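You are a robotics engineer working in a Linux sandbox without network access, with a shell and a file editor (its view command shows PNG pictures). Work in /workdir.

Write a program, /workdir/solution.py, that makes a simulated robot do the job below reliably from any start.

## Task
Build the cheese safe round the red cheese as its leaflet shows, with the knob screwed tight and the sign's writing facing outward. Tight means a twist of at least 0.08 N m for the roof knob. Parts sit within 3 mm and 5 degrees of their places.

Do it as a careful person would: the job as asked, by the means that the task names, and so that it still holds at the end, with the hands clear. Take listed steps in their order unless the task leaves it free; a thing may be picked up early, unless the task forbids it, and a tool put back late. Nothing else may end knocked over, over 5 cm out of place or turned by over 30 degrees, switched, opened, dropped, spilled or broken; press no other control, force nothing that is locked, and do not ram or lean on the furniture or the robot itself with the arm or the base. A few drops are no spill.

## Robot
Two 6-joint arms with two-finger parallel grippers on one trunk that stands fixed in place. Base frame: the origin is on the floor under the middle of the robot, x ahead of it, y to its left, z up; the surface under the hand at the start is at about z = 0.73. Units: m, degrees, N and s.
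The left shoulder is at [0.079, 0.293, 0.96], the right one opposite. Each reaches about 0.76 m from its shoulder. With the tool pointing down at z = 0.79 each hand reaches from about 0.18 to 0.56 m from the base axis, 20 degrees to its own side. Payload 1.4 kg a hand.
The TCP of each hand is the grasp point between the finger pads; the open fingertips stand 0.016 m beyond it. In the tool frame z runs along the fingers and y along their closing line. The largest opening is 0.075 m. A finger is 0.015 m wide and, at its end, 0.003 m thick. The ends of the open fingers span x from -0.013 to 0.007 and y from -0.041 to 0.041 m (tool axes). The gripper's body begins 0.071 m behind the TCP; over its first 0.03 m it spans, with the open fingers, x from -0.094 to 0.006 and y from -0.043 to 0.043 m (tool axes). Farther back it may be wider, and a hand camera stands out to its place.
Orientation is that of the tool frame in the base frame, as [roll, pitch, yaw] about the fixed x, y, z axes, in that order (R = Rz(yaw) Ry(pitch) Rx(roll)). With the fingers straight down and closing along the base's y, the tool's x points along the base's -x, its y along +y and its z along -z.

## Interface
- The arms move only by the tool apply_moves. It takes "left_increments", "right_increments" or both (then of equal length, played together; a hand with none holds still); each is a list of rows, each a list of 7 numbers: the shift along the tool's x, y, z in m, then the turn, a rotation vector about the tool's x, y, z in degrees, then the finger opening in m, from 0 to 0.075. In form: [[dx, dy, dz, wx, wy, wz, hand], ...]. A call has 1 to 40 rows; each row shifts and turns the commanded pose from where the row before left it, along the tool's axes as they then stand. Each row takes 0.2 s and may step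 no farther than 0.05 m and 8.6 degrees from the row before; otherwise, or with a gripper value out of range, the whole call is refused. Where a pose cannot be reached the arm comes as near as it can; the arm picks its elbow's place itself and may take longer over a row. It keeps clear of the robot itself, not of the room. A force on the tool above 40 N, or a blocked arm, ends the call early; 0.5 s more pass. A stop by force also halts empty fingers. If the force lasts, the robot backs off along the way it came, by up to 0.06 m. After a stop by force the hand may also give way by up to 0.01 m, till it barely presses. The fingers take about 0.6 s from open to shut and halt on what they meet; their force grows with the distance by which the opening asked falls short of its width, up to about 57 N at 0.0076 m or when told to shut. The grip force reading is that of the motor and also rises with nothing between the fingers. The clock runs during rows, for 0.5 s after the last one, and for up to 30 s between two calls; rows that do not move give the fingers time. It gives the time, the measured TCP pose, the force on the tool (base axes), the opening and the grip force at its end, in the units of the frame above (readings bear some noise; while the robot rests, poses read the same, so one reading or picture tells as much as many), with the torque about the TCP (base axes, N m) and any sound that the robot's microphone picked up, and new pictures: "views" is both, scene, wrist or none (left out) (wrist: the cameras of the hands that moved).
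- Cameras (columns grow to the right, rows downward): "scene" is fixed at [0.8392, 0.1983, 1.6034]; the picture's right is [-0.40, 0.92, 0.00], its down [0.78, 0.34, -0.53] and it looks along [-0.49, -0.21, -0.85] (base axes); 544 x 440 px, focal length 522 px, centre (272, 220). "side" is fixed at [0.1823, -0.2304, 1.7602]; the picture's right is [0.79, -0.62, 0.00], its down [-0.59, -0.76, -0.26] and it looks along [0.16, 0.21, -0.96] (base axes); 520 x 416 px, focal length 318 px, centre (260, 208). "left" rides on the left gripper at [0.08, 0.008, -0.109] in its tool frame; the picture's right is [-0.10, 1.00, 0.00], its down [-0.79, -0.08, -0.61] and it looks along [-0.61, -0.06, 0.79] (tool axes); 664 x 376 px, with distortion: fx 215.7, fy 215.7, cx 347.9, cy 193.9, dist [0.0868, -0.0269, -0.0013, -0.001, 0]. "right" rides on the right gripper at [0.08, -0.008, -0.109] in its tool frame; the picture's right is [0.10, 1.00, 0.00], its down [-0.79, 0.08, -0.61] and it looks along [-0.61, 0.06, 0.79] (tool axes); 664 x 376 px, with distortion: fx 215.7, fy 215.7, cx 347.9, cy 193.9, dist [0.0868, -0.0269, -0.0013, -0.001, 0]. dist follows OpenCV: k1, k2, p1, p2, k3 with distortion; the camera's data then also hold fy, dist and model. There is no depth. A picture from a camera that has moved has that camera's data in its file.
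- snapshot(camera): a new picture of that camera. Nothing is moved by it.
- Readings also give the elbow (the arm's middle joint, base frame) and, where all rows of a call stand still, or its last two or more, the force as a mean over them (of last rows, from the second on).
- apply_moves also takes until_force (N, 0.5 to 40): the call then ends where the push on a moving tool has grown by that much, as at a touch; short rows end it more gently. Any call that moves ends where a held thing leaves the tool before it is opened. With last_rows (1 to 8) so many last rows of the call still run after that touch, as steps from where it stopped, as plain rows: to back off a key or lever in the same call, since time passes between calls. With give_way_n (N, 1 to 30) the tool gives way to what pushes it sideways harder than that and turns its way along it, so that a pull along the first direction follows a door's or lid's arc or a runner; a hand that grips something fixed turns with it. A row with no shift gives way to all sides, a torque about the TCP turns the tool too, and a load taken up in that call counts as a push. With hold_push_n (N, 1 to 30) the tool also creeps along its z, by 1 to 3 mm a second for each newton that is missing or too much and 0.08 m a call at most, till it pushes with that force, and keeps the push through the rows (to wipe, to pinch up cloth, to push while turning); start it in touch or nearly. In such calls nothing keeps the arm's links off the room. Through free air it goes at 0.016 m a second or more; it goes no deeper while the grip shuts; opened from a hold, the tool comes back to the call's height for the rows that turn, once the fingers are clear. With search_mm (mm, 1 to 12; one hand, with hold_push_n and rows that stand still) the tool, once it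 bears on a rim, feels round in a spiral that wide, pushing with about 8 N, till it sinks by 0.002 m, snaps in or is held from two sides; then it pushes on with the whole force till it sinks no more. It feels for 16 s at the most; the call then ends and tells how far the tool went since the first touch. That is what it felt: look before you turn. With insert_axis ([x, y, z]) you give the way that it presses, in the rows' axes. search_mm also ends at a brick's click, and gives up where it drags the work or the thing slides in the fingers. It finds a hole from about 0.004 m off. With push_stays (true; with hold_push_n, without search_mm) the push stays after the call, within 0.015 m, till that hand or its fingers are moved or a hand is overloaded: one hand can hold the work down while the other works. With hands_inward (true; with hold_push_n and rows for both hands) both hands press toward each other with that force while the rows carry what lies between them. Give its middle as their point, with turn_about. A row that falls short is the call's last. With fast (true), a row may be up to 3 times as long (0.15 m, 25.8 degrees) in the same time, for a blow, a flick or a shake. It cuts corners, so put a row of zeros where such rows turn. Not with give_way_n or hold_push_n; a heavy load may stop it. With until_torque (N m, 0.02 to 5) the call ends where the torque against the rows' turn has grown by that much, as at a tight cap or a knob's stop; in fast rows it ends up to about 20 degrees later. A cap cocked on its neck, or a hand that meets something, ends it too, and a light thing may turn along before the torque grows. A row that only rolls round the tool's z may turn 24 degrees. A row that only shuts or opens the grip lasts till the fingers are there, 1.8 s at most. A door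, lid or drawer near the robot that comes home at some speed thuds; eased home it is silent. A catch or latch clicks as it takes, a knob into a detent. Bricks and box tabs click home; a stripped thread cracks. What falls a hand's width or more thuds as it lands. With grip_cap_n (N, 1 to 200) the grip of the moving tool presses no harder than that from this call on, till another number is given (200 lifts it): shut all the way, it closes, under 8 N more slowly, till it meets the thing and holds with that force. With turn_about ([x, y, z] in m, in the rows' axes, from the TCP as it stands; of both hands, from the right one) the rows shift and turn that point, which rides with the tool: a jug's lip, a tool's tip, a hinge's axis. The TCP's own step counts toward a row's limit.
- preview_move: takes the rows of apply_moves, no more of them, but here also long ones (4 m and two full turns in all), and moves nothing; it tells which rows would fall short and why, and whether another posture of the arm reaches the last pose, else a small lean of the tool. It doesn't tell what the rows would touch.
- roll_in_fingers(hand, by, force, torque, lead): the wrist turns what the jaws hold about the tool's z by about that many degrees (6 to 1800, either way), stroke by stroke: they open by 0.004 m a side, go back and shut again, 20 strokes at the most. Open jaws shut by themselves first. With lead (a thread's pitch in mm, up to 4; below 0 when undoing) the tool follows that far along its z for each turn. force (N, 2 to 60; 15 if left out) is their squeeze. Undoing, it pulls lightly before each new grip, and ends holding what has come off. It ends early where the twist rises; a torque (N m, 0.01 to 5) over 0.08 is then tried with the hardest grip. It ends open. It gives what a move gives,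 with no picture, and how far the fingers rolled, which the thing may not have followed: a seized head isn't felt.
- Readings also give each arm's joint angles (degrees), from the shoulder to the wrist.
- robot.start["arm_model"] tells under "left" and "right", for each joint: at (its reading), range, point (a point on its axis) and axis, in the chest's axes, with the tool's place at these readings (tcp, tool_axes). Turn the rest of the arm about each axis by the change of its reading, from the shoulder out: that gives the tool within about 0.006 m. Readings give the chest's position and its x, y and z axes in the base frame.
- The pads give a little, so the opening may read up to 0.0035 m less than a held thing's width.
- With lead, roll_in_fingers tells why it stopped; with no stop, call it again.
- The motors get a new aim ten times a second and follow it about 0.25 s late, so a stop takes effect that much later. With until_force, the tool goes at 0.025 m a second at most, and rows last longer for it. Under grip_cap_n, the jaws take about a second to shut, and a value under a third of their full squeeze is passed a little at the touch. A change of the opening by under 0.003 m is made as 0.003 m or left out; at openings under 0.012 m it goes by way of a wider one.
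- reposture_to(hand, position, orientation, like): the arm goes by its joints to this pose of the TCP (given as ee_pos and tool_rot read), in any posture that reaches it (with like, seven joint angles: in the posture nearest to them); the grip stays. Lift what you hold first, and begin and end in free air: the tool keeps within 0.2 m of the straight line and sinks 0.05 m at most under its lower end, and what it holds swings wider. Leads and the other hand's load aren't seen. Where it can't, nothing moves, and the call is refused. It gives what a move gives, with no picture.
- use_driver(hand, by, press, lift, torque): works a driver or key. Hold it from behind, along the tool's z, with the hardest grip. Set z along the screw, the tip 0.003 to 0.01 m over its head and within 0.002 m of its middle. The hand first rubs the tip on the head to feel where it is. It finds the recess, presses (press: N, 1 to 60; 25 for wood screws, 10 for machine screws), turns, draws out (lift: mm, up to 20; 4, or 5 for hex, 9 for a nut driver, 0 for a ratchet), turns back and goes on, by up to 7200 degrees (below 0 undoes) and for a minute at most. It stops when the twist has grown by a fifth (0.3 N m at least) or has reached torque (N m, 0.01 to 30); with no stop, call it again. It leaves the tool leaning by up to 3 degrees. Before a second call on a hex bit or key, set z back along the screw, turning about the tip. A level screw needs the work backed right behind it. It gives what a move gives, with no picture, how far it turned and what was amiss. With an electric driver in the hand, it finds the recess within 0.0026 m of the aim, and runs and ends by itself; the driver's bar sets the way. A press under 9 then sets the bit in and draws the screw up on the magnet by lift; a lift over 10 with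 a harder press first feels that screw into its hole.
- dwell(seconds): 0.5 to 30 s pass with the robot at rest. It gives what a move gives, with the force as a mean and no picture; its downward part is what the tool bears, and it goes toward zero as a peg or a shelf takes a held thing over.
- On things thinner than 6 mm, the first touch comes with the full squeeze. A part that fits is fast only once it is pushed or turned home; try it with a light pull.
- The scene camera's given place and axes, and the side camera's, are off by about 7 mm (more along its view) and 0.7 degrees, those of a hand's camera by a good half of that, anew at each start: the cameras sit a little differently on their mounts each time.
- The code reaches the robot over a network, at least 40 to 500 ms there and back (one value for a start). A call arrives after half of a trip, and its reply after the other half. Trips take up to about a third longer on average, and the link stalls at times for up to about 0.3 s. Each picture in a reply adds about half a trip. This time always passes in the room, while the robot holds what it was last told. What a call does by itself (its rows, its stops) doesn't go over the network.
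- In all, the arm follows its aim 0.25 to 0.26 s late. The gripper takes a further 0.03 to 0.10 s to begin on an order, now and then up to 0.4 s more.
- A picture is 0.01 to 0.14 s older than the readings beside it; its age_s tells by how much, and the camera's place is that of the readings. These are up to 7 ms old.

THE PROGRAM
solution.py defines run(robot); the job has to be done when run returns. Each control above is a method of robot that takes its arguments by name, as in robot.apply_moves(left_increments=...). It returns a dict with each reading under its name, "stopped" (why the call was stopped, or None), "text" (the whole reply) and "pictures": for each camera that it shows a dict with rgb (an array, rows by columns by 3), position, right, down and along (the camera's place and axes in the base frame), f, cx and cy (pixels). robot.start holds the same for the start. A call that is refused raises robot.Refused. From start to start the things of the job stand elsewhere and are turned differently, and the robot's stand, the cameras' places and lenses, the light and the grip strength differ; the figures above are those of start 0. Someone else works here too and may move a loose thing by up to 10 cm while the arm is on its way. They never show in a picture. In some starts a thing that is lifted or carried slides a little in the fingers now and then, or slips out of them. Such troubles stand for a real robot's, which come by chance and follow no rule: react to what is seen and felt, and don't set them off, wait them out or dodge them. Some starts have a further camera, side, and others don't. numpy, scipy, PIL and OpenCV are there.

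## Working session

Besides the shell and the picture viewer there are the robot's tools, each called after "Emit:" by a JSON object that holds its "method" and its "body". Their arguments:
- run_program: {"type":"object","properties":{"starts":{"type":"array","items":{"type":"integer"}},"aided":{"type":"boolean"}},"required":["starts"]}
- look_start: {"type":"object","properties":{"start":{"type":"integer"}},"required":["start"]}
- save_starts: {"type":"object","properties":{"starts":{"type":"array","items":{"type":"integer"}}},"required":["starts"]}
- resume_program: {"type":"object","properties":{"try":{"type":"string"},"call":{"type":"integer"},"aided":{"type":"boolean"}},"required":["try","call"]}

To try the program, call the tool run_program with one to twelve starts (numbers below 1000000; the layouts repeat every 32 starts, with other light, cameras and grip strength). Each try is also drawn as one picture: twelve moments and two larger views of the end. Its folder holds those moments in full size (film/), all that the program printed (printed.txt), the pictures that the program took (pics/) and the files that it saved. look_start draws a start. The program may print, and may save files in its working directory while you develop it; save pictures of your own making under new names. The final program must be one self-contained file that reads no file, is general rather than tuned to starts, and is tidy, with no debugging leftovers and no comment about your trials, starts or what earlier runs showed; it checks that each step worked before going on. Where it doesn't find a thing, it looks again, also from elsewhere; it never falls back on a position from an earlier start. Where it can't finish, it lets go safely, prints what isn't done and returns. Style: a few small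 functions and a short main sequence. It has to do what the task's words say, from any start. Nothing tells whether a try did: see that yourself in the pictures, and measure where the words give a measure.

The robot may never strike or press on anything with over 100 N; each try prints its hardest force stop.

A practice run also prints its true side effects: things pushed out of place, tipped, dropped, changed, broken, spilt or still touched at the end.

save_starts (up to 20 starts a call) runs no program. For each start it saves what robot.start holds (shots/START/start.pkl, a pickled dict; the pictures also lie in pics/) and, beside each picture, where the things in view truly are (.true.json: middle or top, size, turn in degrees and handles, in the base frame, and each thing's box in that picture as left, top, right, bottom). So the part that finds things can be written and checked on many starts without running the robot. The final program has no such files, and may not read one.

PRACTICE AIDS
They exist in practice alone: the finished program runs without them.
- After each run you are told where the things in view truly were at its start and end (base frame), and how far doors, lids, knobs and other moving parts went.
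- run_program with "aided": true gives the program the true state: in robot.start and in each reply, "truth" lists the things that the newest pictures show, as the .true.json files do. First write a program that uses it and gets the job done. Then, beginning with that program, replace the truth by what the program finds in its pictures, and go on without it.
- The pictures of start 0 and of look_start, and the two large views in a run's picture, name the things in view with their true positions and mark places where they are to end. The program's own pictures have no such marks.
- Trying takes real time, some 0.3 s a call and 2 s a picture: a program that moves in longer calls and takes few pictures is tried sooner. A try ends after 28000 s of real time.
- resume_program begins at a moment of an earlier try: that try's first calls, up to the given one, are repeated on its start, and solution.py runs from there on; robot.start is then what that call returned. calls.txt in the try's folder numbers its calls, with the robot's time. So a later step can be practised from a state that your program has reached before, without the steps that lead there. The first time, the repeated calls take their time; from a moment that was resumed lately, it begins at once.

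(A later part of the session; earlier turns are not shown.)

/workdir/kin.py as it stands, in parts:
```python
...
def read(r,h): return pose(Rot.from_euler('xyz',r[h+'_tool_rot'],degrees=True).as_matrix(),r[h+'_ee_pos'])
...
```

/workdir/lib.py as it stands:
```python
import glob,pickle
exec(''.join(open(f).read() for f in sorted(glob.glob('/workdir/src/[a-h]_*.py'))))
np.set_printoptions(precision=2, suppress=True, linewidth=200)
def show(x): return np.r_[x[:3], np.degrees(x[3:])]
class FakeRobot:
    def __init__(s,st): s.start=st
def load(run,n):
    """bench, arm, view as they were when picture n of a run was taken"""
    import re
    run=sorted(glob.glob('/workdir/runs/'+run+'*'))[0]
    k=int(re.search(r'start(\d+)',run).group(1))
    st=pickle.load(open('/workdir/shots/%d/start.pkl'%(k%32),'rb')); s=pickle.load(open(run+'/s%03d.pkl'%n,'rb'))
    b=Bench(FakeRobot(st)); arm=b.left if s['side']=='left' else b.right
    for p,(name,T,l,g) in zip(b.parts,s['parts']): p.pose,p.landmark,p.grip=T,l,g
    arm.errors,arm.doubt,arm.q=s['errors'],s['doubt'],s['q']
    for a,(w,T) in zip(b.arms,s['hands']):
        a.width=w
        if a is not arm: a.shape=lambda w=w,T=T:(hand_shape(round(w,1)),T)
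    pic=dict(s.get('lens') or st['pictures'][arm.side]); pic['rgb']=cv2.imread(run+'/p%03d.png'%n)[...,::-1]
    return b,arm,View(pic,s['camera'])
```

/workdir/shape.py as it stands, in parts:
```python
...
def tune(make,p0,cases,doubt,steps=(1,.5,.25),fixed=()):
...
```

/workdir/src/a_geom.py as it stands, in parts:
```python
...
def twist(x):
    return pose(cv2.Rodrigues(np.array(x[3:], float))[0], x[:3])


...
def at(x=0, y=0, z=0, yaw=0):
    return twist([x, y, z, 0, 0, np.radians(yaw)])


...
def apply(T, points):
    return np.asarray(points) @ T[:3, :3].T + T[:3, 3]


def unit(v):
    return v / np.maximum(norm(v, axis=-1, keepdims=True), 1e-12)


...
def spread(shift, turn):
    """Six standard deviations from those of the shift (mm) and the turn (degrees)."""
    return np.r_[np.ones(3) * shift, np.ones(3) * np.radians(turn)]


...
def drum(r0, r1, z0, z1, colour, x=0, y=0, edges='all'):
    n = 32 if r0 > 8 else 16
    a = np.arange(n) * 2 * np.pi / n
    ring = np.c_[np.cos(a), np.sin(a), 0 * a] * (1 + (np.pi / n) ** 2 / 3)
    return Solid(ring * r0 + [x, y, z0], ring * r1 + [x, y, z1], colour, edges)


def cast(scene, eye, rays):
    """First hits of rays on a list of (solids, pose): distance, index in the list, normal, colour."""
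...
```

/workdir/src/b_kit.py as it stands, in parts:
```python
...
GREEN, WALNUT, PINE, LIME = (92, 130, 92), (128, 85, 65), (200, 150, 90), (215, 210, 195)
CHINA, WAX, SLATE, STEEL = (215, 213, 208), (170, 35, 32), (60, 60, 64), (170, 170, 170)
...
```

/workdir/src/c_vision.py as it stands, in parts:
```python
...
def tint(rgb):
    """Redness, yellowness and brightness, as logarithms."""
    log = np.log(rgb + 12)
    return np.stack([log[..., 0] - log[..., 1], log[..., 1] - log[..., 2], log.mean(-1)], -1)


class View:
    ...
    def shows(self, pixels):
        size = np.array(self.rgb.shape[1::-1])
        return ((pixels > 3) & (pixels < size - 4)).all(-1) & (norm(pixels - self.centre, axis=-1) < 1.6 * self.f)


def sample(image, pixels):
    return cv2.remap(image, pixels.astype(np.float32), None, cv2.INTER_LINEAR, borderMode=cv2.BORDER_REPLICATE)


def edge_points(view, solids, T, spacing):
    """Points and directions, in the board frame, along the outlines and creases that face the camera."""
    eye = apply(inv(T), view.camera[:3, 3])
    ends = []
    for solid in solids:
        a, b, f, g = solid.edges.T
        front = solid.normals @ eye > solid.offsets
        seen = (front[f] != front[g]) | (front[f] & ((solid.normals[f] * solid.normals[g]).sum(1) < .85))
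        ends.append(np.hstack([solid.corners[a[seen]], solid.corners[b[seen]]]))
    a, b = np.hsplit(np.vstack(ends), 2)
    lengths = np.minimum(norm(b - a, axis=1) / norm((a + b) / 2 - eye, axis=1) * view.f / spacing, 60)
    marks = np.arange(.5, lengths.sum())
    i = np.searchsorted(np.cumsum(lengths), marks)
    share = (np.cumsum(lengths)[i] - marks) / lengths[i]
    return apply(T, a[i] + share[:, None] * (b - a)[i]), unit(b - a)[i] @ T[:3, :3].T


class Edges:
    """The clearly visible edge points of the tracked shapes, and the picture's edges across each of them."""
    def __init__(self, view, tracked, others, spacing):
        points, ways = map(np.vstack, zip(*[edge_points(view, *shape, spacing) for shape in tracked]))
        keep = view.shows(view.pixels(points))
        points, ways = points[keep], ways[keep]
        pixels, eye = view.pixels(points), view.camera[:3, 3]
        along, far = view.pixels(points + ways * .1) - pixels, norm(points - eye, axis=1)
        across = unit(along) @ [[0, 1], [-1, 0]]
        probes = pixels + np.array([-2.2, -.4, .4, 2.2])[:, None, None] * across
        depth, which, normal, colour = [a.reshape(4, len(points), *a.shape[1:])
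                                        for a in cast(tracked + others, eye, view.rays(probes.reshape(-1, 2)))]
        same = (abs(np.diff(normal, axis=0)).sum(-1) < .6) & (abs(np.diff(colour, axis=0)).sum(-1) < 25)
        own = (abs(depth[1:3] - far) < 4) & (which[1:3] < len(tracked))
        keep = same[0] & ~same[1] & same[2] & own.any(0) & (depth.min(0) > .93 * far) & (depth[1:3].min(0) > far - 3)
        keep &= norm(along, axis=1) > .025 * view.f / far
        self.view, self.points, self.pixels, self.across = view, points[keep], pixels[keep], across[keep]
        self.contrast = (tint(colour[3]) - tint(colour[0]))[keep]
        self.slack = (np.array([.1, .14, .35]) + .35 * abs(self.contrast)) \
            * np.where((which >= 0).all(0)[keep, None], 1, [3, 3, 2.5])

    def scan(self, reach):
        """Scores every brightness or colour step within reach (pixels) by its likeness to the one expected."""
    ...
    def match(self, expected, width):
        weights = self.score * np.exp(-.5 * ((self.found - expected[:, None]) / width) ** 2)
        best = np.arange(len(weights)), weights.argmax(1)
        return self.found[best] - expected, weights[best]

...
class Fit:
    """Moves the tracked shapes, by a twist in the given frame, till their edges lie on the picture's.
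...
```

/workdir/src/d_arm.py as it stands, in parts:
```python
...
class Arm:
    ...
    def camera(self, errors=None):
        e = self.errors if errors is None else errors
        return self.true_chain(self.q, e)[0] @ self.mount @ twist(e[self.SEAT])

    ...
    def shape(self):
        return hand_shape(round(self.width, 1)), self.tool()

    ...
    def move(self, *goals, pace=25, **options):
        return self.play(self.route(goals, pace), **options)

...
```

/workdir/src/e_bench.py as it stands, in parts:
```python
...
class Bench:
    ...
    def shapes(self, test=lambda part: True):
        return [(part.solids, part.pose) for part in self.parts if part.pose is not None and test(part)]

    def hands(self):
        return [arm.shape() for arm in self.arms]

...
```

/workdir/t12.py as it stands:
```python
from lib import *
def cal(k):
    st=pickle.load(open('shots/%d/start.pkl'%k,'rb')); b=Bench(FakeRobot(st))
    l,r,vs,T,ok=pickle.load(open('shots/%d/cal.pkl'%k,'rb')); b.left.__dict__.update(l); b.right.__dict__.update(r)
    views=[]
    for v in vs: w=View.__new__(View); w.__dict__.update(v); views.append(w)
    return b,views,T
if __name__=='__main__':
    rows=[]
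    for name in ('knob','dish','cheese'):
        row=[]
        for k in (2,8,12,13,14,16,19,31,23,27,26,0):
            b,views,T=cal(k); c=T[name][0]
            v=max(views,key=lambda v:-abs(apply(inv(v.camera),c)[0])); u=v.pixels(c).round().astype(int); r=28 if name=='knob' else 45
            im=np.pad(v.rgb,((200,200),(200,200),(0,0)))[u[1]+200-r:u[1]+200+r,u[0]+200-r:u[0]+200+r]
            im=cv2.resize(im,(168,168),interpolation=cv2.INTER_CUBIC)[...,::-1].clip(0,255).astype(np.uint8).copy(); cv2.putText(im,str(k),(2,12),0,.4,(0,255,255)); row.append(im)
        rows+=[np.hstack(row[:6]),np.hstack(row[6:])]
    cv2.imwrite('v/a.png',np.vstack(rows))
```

```bash
cd /workdir && cat > t15.py <<'EOF'
from t12 import *
import sys,time
def patches(self, view, part):
    corners = np.vstack([s.corners for s in part.solids])
    spots = np.mgrid[-260:140:3, -480:480:3, 0:1][..., 0].transpose(1, 2, 0) + [0, 0, 10 + .6 * np.ptp(corners, axis=0).min()]
    pixels, eye, own = view.pixels(spots), view.camera[:3, 3], tint(part.solids[0].colour)
    scene = self.hands() + self.shapes(lambda p: p is not part)
    _, which, _, known = [a.reshape(*spots.shape[:2], -1) for a in cast(scene, eye, unit(spots.reshape(-1, 3) - eye))]
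    seen = view.shows(pixels) & ~np.isin(which[..., 0], (0, 1))
    colour = tint(sample(view.rgb, pixels))
    miss = colour - np.median(colour[seen & (known == GREEN).all(-1)], 0) - .8 * (own - tint(np.array(GREEN)))
    like = np.exp(-.5 * ((miss / [.05 + .2 * own[0], .06, .4]) ** 2).sum(-1)) * seen * (norm((tint(known) - own)[..., :2], axis=-1) > .1)
    size = max(s.radius for s in part.solids) / 6
    blobs = cv2.GaussianBlur(like, (0, 0), size) - cv2.GaussianBlur(like, (0, 0), 3 * size)
    for _ in range(3):
        k = np.unravel_index(blobs.argmax(), blobs.shape)
        if blobs[k] > .12: yield spots[k], blobs[k]
        blobs[norm(spots - spots[k], axis=-1) < 12 * size] = 0
def rest(part, spot, turn, z):
    c = np.vstack([s.corners for s in part.solids]) @ turn[:3,:3].T
    return at(*(spot[:2] - (c.min(0) + c.max(0))[:2] / 2), z - c[:,2].min()) @ turn
def find(b, view, part):
    others = b.shapes(lambda p: p is not part) + b.hands(); out=[]
    turns=[at()]+([at(yaw=y)@twist([0,0,0,0,np.radians(69),0]) for y in range(0,360,30)] if part.name=='knob' else [])
    for spot,score in patches(b, view, part):
        for j,turn in enumerate(turns):
            for z in {0 if spot[0]<-200 or spot[1]<-310 else 10, 0 if spot[0]<-214 or spot[1]<-324 else 10}:
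                T=rest(part,spot,turn,z); frame=at(*spot)
                f=Fit(view,[(part.solids,T)],others,frame,spread([7,7,3 if part.name=='cheese' else 1],[8,8,1] if part.name=='cheese' else [2,2,12]),2)
                out.append((f.match-.05*(j>0),f.count,score,j,f.move@T))
    return sorted(out,key=lambda o:-o[0])
if __name__=='__main__':
  for k in map(int,sys.argv[1:]):
    b,views,T=cal(k); line_=''
    for n in ('dish','cheese','knob'):
        part=getattr(b,n); c=T[n][0]; line_+=' |'
        for v in views[n!='knob':]:
            t0=time.time();F=find(b,v,part); mid=[0,0,{'dish':10,'cheese':21,'knob':15}[n]]
            good=[f for f in F if norm(apply(f[4],mid)-c)<15]; bad=[f for f in F if norm(apply(f[4],mid)-c)>=15]
            line_+=' %s/%s'%('%.2f n%3d j%d e%2.0f t%2.0f'%(good[0][0],good[0][1],good[0][3],norm(apply(good[0][4],mid)-c),np.degrees(np.arccos(good[0][4][2,2]))-T[n][1]['tilt']) if good else ' '*20,'%.2f n%3d'%bad[0][:2] if bad else '         ')
    print('%2d'%k,line_,'%.1f'%(time.time()-t0))
EOF
export OMP_NUM_THREADS=1; (python3 t15.py $(seq 0 15) > v/o1.txt &  python3 t15.py $(seq 16 31) > v/o2.txt; wait); cat v/o1.txt v/o2.txt
```

```text
 0  | 0.96 n109 j0 e 1 t 1/0.68 n 15 | 0.43 n120 j0 e 2 t 2/0.32 n 53 | 0.86 n 60 j0 e12 t 1/0.35 n 33 0.97 n 45 j0 e 0 t 0/0.46 n 30 1.2
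 1  | 0.95 n111 j0 e 2 t 1/          | 0.42 n120 j0 e 4 t15/0.28 n 50 | 0.79 n 46 j0 e 0 t 0/0.37 n 39 0.66 n 51 j0 e 0 t 0/0.48 n 51 0.7
 2  | 0.97 n109 j0 e 1 t 1/          | 0.44 n116 j0 e 6 t-1/0.35 n 49 | 0.94 n 25 j0 e 0 t 0/0.74 n 29 0.92 n 56 j0 e 0 t 0/0.54 n 44 0.8
 3  | 0.90 n 32 j0 e 1 t 1/          | 0.51 n101 j0 e11 t14/0.38 n 45 | 0.92 n 65 j0 e 0 t 0/0.55 n 43 0.89 n 40 j0 e 0 t 0/0.58 n 23 1.0
 4  | 0.99 n 87 j0 e 1 t 2/          | 0.42 n 99 j0 e 5 t-2/0.26 n 49 | 0.87 n 33 j0 e 1 t 0/0.46 n 20 0.78 n 55 j0 e 0 t 1/0.52 n 46 0.7
 5  | 0.53 n 26 j0 e 1 t 0/0.63 n 13 | 0.49 n 93 j0 e 2 t 2/0.29 n 42 | 0.88 n 53 j0 e 1 t 0/0.57 n 17 0.43 n 47 j0 e 6 t 0/0.47 n 14 1.0
 6  | 0.97 n119 j0 e 1 t 1/          | 0.51 n116 j0 e 3 t15/0.28 n 46 | 0.91 n 61 j0 e 1 t 1/0.36 n 13 0.79 n 55 j0 e 0 t 0/0.39 n 42 0.8
 7  | 0.95 n 42 j0 e 1 t 1/          | 0.57 n103 j0 e 4 t14/0.33 n 45 | 0.86 n 57 j0 e 1 t 0/0.60 n 29 1.00 n 31 j0 e11 t 0/0.53 n 37 1.0
 8  | 0.65 n 40 j0 e 1 t 0/          | 0.42 n 94 j0 e 8 t-1/          | 0.92 n 44 j0 e 0 t 0/0.47 n 26 0.89 n 60 j0 e 0 t 1/0.29 n 46 0.8
 9  | 1.00 n 59 j0 e 1 t 2/0.00 n  0 | 0.40 n 91 j0 e 7 t-3/0.31 n 47 |                     /          0.82 n 45 j0 e 0 t 1/0.42 n 22 0.6
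10  | 1.00 n 62 j0 e 1 t 2/0.67 n 10 | 0.54 n 88 j0 e 9 t 0/0.34 n 43 | 0.87 n 51 j0 e 0 t 1/0.77 n 25 0.88 n 54 j0 e 0 t 0/0.45 n 18 0.9
11  | 0.70 n 18 j0 e 2 t 0/          | 0.54 n 69 j0 e 3 t 2/0.32 n 47 | 0.54 n 21 j0 e 7 t 0/0.29 n 24 0.63 n 33 j0 e 7 t 0/0.51 n 18 0.8
12  | 0.85 n 26 j0 e 1 t 0/          | 0.33 n115 j0 e 7 t-4/0.29 n 46 | 0.88 n 59 j0 e 1 t 0/0.46 n 32 0.88 n 31 j0 e 0 t 0/0.60 n 34 0.6
13  | 0.94 n106 j0 e 1 t 0/0.32 n 61 | 0.33 n102 j0 e 7 t-9/0.36 n 46 | 0.92 n 50 j0 e 0 t 0/0.46 n 36 0.84 n 57 j0 e 0 t 1/0.61 n 23 1.0
14  | 0.62 n 21 j0 e 2 t 0/          | 0.47 n 93 j0 e 6 t-1/          | 0.91 n 43 j0 e 0 t 0/0.28 n 10 0.93 n 28 j0 e 0 t 0/0.51 n 35 0.6
15  | 0.94 n101 j0 e 1 t 1/          | 0.48 n136 j0 e 3 t17/0.40 n 43 | 0.91 n 42 j0 e 1 t 0/0.25 n 24 0.86 n 54 j0 e 0 t 1/0.44 n 44 0.7
16  | 0.67 n 57 j0 e 0 t 0/          | 0.53 n 76 j0 e 4 t 2/          | 0.93 n 37 j0 e 0 t 0/          0.94 n 32 j0 e 0 t 0/0.57 n 31 1.2
17  | 0.72 n 25 j0 e 2 t 0/0.00 n  0 | 0.41 n 90 j0 e 3 t 8/          | 0.91 n 33 j0 e 2 t 0/0.33 n 18 0.87 n 37 j0 e 0 t 0/0.29 n 38 1.0
18  | 0.86 n135 j0 e 1 t 0/0.53 n 13 | 0.37 n124 j0 e 2 t15/0.31 n 40 | 0.85 n 52 j0 e 1 t 0/0.49 n 19 0.78 n 46 j0 e 0 t 1/0.39 n 42 1.4
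19  | 0.82 n 15 j0 e 3 t 0/          | 0.49 n 98 j0 e 2 t 2/          |                     /          0.84 n 39 j0 e 0 t 0/0.58 n 27 1.1
20  | 0.99 n 85 j0 e 1 t 2/          | 0.49 n117 j0 e 2 t 2/0.31 n 46 | 0.84 n 34 j0 e 2 t 1/0.42 n 24 0.84 n 49 j0 e 0 t 0/0.18 n 45 0.9
21  | 0.98 n110 j0 e 1 t 1/          |                     /0.30 n 51 | 0.88 n 40 j0 e 1 t 1/0.36 n 16 0.65 n 48 j0 e 1 t 0/0.40 n 50 1.0
22  | 0.91 n132 j0 e 1 t 1/          | 0.50 n 97 j0 e 2 t 2/0.27 n 50 | 0.82 n 40 j0 e 0 t 0/0.46 n 24 0.88 n 57 j0 e10 t 1/0.43 n 41 1.0
23  | 0.91 n153 j0 e 1 t 1/0.54 n 16 | 0.26 n 64 j0 e 9 t-10/0.35 n 51 | 0.88 n 43 j0 e 1 t 1/0.41 n 41 0.86 n 46 j0 e 0 t 1/0.31 n 13 1.1
24  | 0.99 n130 j0 e 1 t 1/0.71 n 13 | 0.42 n121 j0 e 2 t 2/0.29 n 46 |                     /0.39 n 18 0.87 n 62 j0 e10 t 2/0.40 n 23 1.2
25  | 0.84 n 27 j0 e 2 t 0/          | 0.50 n 94 j0 e 2 t15/0.33 n 47 | 0.85 n 62 j0 e 1 t 0/0.44 n 26 0.51 n 51 j6 e 7 t69/0.40 n 31 0.7
26  | 0.86 n 51 j0 e 2 t 1/0.79 n 11 | 0.43 n 89 j0 e 4 t12/0.44 n 41 |                     /0.00 n  0                     /0.47 n 15 0.9
27  | 1.00 n107 j0 e 1 t 1/0.33 n 74 | 0.32 n103 j0 e 8 t-17/0.38 n 45 | 0.91 n 33 j0 e 2 t 0/0.33 n 30 0.85 n 52 j0 e 0 t 0/0.63 n 10 0.7
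28  | 1.00 n102 j0 e 0 t 1/          |                     /0.25 n 43 |                     /0.51 n 11                     /0.54 n 29 1.5
29  | 0.98 n 57 j0 e 1 t 2/          | 0.42 n 80 j0 e 8 t-6/          | 0.95 n 42 j0 e 1 t 0/0.00 n  0 0.85 n 53 j0 e 0 t 0/0.44 n 13 0.5
30  | 0.84 n 19 j0 e 1 t 0/          | 0.52 n 78 j0 e 2 t 2/          | 0.92 n 42 j0 e 1 t 0/0.51 n 40 0.78 n 32 j0 e 0 t 0/0.36 n 25 0.8
31  | 0.98 n 77 j0 e 1 t 1/          | 0.50 n124 j0 e 2 t 2/0.35 n 47 | 0.54 n 31 j2 e 5 t-0/0.53 n 17 0.72 n 64 j8 e 1 t-0/0.48 n 44 0.7
```

```bash
cd /workdir && cat > t16.py <<'EOF'
from t12 import *
from shape import tune
import sys
n=sys.argv[1]; cs=[]
for k in (0,1,6,7,15,18,22,24,25,31,20,21):
    b,views,T=cal(k); c=T[n][0]; cs.append((views[1],at(*c)@at(z=-21 if n=='cheese' else -10),b.shapes()+b.hands()))
if n=='cheese':
    tune(lambda p:[drum(28,28,p[1],p[2],WAX),drum(p[0],28,0,p[1],WAX),drum(28,p[3],p[2],42,WAX)],[23,6,35,21],cs,spread([1.5,1.5,.5],.5),(2,1,.5))
else:
    tune(lambda p:[drum(p[0],38,0,20,CHINA),drum(p[1],p[1],19,20.05,(p[2]*10,p[2]*10-2,p[2]*10-6),edges='top')],[37,34.5,16],cs,spread([1.5,1.5,.5],.5),(1,.5))
EOF
export OMP_NUM_THREADS=1; (python3 t16.py cheese > v/o1.txt &  python3 t16.py dish > v/o2.txt; wait); cat v/o1.txt v/o2.txt
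```

```text
[23.  6. 35. 21.] 0.5050352165179819
[25.  8. 37. 13.] 0.684
[25.  8. 35. 13.] 0.689
[25.  8. 35. 13.] 0.689
[37.  34.5 16. ] 0.9561305628310101
[36.  33.5 16. ] 0.981
[36.  33.5 16. ] 0.981
```

```bash
cd /workdir && cat > t17.py <<'EOF'
from t12 import *
ims=[]
for k in (1,6,7,15,18,25):
    b,views,T=cal(k); c=T['cheese'][0]; v=views[1]; u=v.pixels(c).round().astype(int); r=42; S=4
    im=cv2.resize(v.rgb[u[1]-r:u[1]+r,u[0]-r:u[0]+r],None,fx=S,fy=S,interpolation=cv2.INTER_CUBIC)[...,::-1].clip(0,255).astype(np.uint8).copy()
    for rad,z,col in ((28,-21,(255,0,0)),(28,21,(255,255,0))):
        a=np.arange(0,6.28,.15); p=(v.pixels(c+np.c_[rad*np.cos(a),rad*np.sin(a),0*a+z])-u+r+.5)*S
        for q in p: cv2.circle(im,tuple(q.round().astype(int).tolist()),1,col,-1)
    ims.append(im)
cv2.imwrite('v/a.png',np.vstack([np.hstack(ims[:3]),np.hstack(ims[3:])]))
EOF
python3 t17.py
```

```text
(no output)
```

View /workdir/v/a.png

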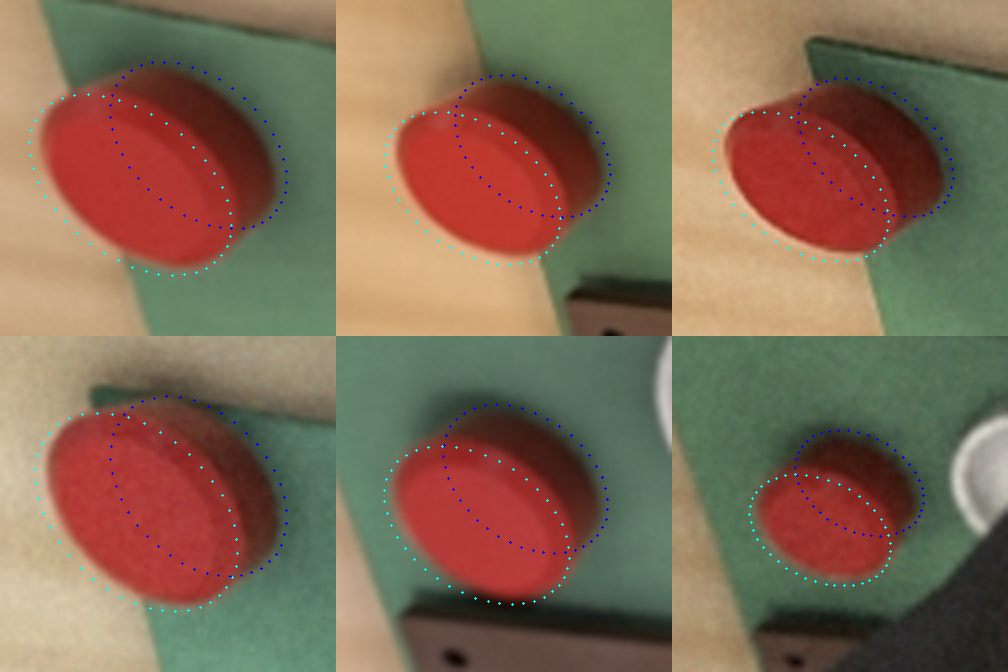

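```bash
cd /workdir && python3 - <<'EOF'
p='src/c_vision.py'; s=open(p).read()
s=s.replace("""        keep &= norm(along, axis=1) > .025 * view.f / far
""","""        contrast = tint(colour[3]) - tint(colour[0])
        keep &= (norm(along, axis=1) > .025 * view.f / far) & (norm(contrast, axis=1) > .14)
""").replace("self.contrast = (tint(colour[3]) - tint(colour[0]))[keep]","self.contrast = contrast[keep]")
open(p,'w').write(s)
p='t16.py'; s=open(p).read()
s=s.replace("[23,6,35,21],cs,spread([1.5,1.5,.5],.5),(2,1,.5)","[24,4,38,24],cs,spread([1.5,1.5,.5],.5),(1,.5)").replace("WAX","(160,42,40)")
open(p,'w').write(s)
EOF
OMP_NUM_THREADS=1 python3 t16.py cheese
```

```text
[24.  4. 38. 24.] 0.49583384592949425
[25.  8. 38. 24.] 0.629
[25.   8.5 38.  24. ] 0.632
```

```bash
cd /workdir && cat > t17.py <<'EOF'
from t12 import *
ims=[]; W=(160,42,40)
sol=[drum(28,28,4,38,W),drum(24,28,0,4,W),drum(28,24,38,42,W)]
for k in (1,6,7,15,18,25):
    b,views,T=cal(k); c=T['cheese'][0]; v=views[1]; u=v.pixels(c).round().astype(int); r=42; S=4
    im=cv2.resize(v.rgb[u[1]-r:u[1]+r,u[0]-r:u[0]+r],None,fx=S,fy=S,interpolation=cv2.INTER_CUBIC)[...,::-1].clip(0,255).astype(np.uint8).copy()
    P=at(*c)@at(z=-21); o=b.shapes()+b.hands(); f=Fit(v,[(sol,P)],o,P,spread([1.5,1.5,.5],.5),2)
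    E=Edges(v,[(sol,f.move@P)],o,2); E.scan(4); w=E.match(np.zeros(len(E.points)),1)[1]
    for q,ww in zip((E.pixels-u+r+.5)*S,w): cv2.circle(im,tuple(q.round().astype(int).tolist()),1,(0,255,0) if ww>.3 else (0,255,255) if ww>.1 else (255,0,255),-1)
    ims.append(im)
    if k==1:
        i=np.arange(0,len(w),9); j=E.score[i].argmax(1)
        a=E.pixels[i][:,None]+np.array([-2.5,2.5])[:,None]*E.across[i][:,None]; t=tint(sample(v.rgb,a))
        for x,y,z in zip(E.contrast[i],t[:,1]-t[:,0],w[i]): print(x,y,round(z,2))
cv2.imwrite('v/a.png',np.vstack([np.hstack(ims[:3]),np.hstack(ims[3:])]))
EOF
python3 t17.py
```

```text
[-1.45  0.27  0.48] [-1.2   0.05  0.38] 0.43
[-0.06 -0.   -0.25] [-0.18  0.19 -0.33] 0.41
[-0.06 -0.   -0.25] [-0.43  0.09 -0.2 ] 0.04
[-0.98  0.27  0.87] [-0.68  0.07  0.61] 0.42
[-1.39  0.28  0.72] [-0.57 -0.02  0.42] 0.05
[-1.39  0.28  0.72] [-0.49 -0.02  0.48] 0.03
[-1.39  0.28  0.72] [-0.61 -0.03  0.3 ] 0.05
[-1.39  0.28  0.72] [-0.53 -0.05  0.53] 0.04
[-0.99  0.27  0.78] [-0.87  0.08  0.69] 0.56
[-0.06 -0.   -0.25] [-0.46  0.13 -0.12] 0.01
[-0.06 -0.   -0.25] [-0.22  0.14 -0.42] 0.39
[-1.45  0.27  0.48] [-0.98  0.14  0.  ] 0.25
```

View /workdir/v/a.png

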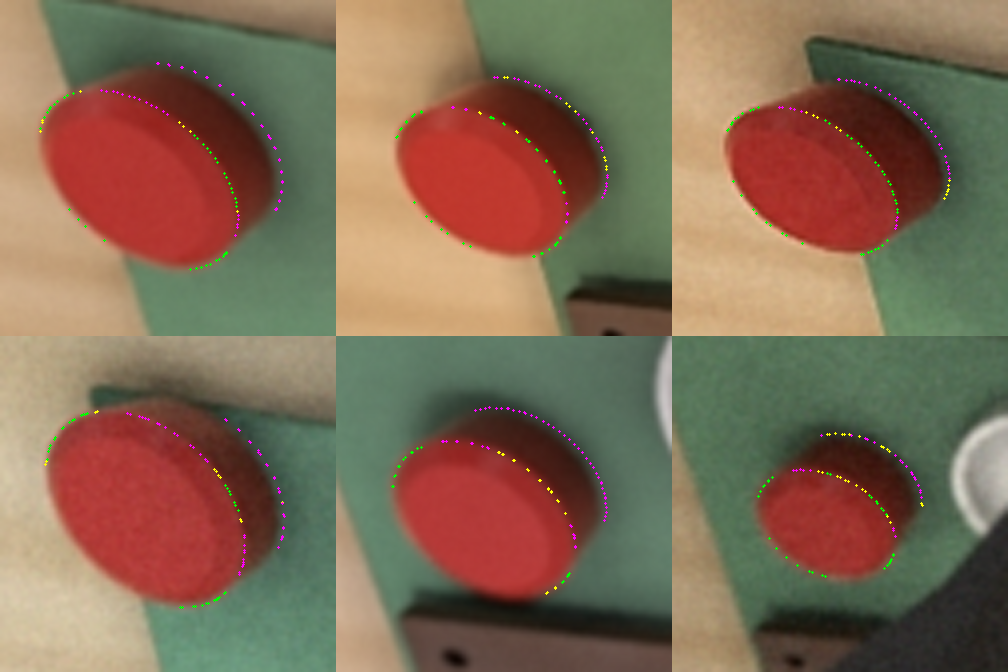

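```bash
cd /workdir && python3 - <<'EOF'
p='src/c_vision.py'; s=open(p).read()
s=s.replace("""        contrast = tint(colour[3]) - tint(colour[0])
        keep &= (norm(along, axis=1) > .025 * view.f / far) & (norm(contrast, axis=1) > .14)
""","""        keep &= norm(along, axis=1) > .025 * view.f / far
""").replace("self.contrast = contrast[keep]","self.contrast = (tint(colour[3]) - tint(colour[0]))[keep]")
s=s.replace(".sum(1) < .85))",".sum(1) < .6))")
s=s.replace("""        own = (abs(depth[1:3] - far) < 4) & (which[1:3] < len(tracked))
        keep = same[0] & ~same[1] & same[2] & own.any(0) & (depth.min(0) > .93 * far) & (depth[1:3].min(0) > far - 3)
""","""        grazing = 1 / np.clip(3 * abs((normal[1:3] * unit(points - eye)).sum(-1)), .4, 1)
        own = (abs(depth[1:3] - far) < 4 * grazing) & (which[1:3] < len(tracked))
        keep = same[0] & ~same[1] & same[2] & own.any(0) & (depth.min(0) > .93 * far) & (depth[1:3] > far - 3 * grazing).all(0)
""")
s=s.replace("(np.array([.1, .14, .35]) + .35 * abs(self.contrast))","([.1, .14, .35] + .35 * abs(self.contrast) + .08 * abs(self.contrast[:, :1]))")
open(p,'w').write(s)
p='t16.py'; s=open(p).read()
s=s.replace("(160,42,40)","(150,50,44)")
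open(p,'w').write(s)
EOF
OMP_NUM_THREADS=1 python3 t16.py cheese; sed -i 's/W=(160,42,40)/W=(150,50,44)/' t17.py; python3 t17.py >/dev/null
```

```text
[24.  4. 38. 24.] 0.5603129791187359
[24.  9. 38. 18.] 0.774
[24.  9. 38. 18.] 0.774
```

View /workdir/v/a.png

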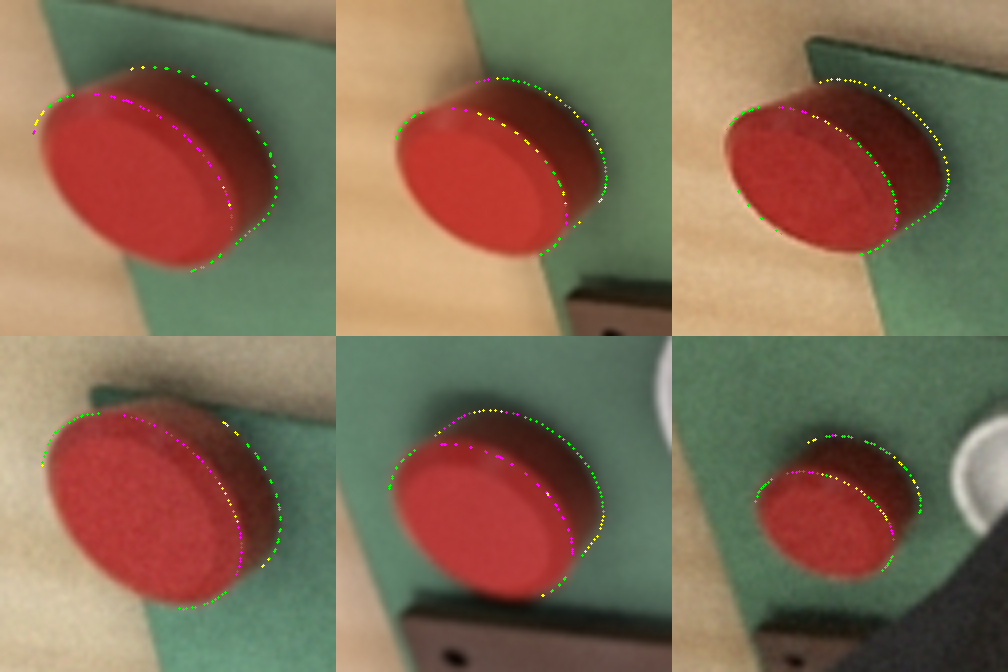

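```bash
cd /workdir && python3 - <<'EOF'
p='src/c_vision.py'; s=open(p).read()
s=s.replace("""        same = (abs(np.diff(normal, axis=0)).sum(-1) < .6) & (abs(np.diff(colour, axis=0)).sum(-1) < 25)
""","""        steps = norm(np.diff(tint(colour), axis=0), axis=-1)
        same = (abs(np.diff(normal, axis=0)).sum(-1) < .6) & (abs(np.diff(colour, axis=0)).sum(-1) < 25) | (steps < .2 * steps[1])
""")
open(p,'w').write(s)
p='t16.py'; s=open(p).read()
s=s.replace("[24,4,38,24]","[23,6,37,23]")
open(p,'w').write(s)
EOF
OMP_NUM_THREADS=1 python3 t16.py cheese; sed -i 's/^sol=.*/sol=[drum(28,28,7,37,W),drum(23,28,0,7,W),drum(28,23,37,42,W)]/' t17.py; python3 t17.py >/dev/null
```

```text
[23.  6. 37. 23.] 0.7210469071875453
[24.  7. 37. 19.] 0.767
[24.   7.5 37.  19. ] 0.77
```

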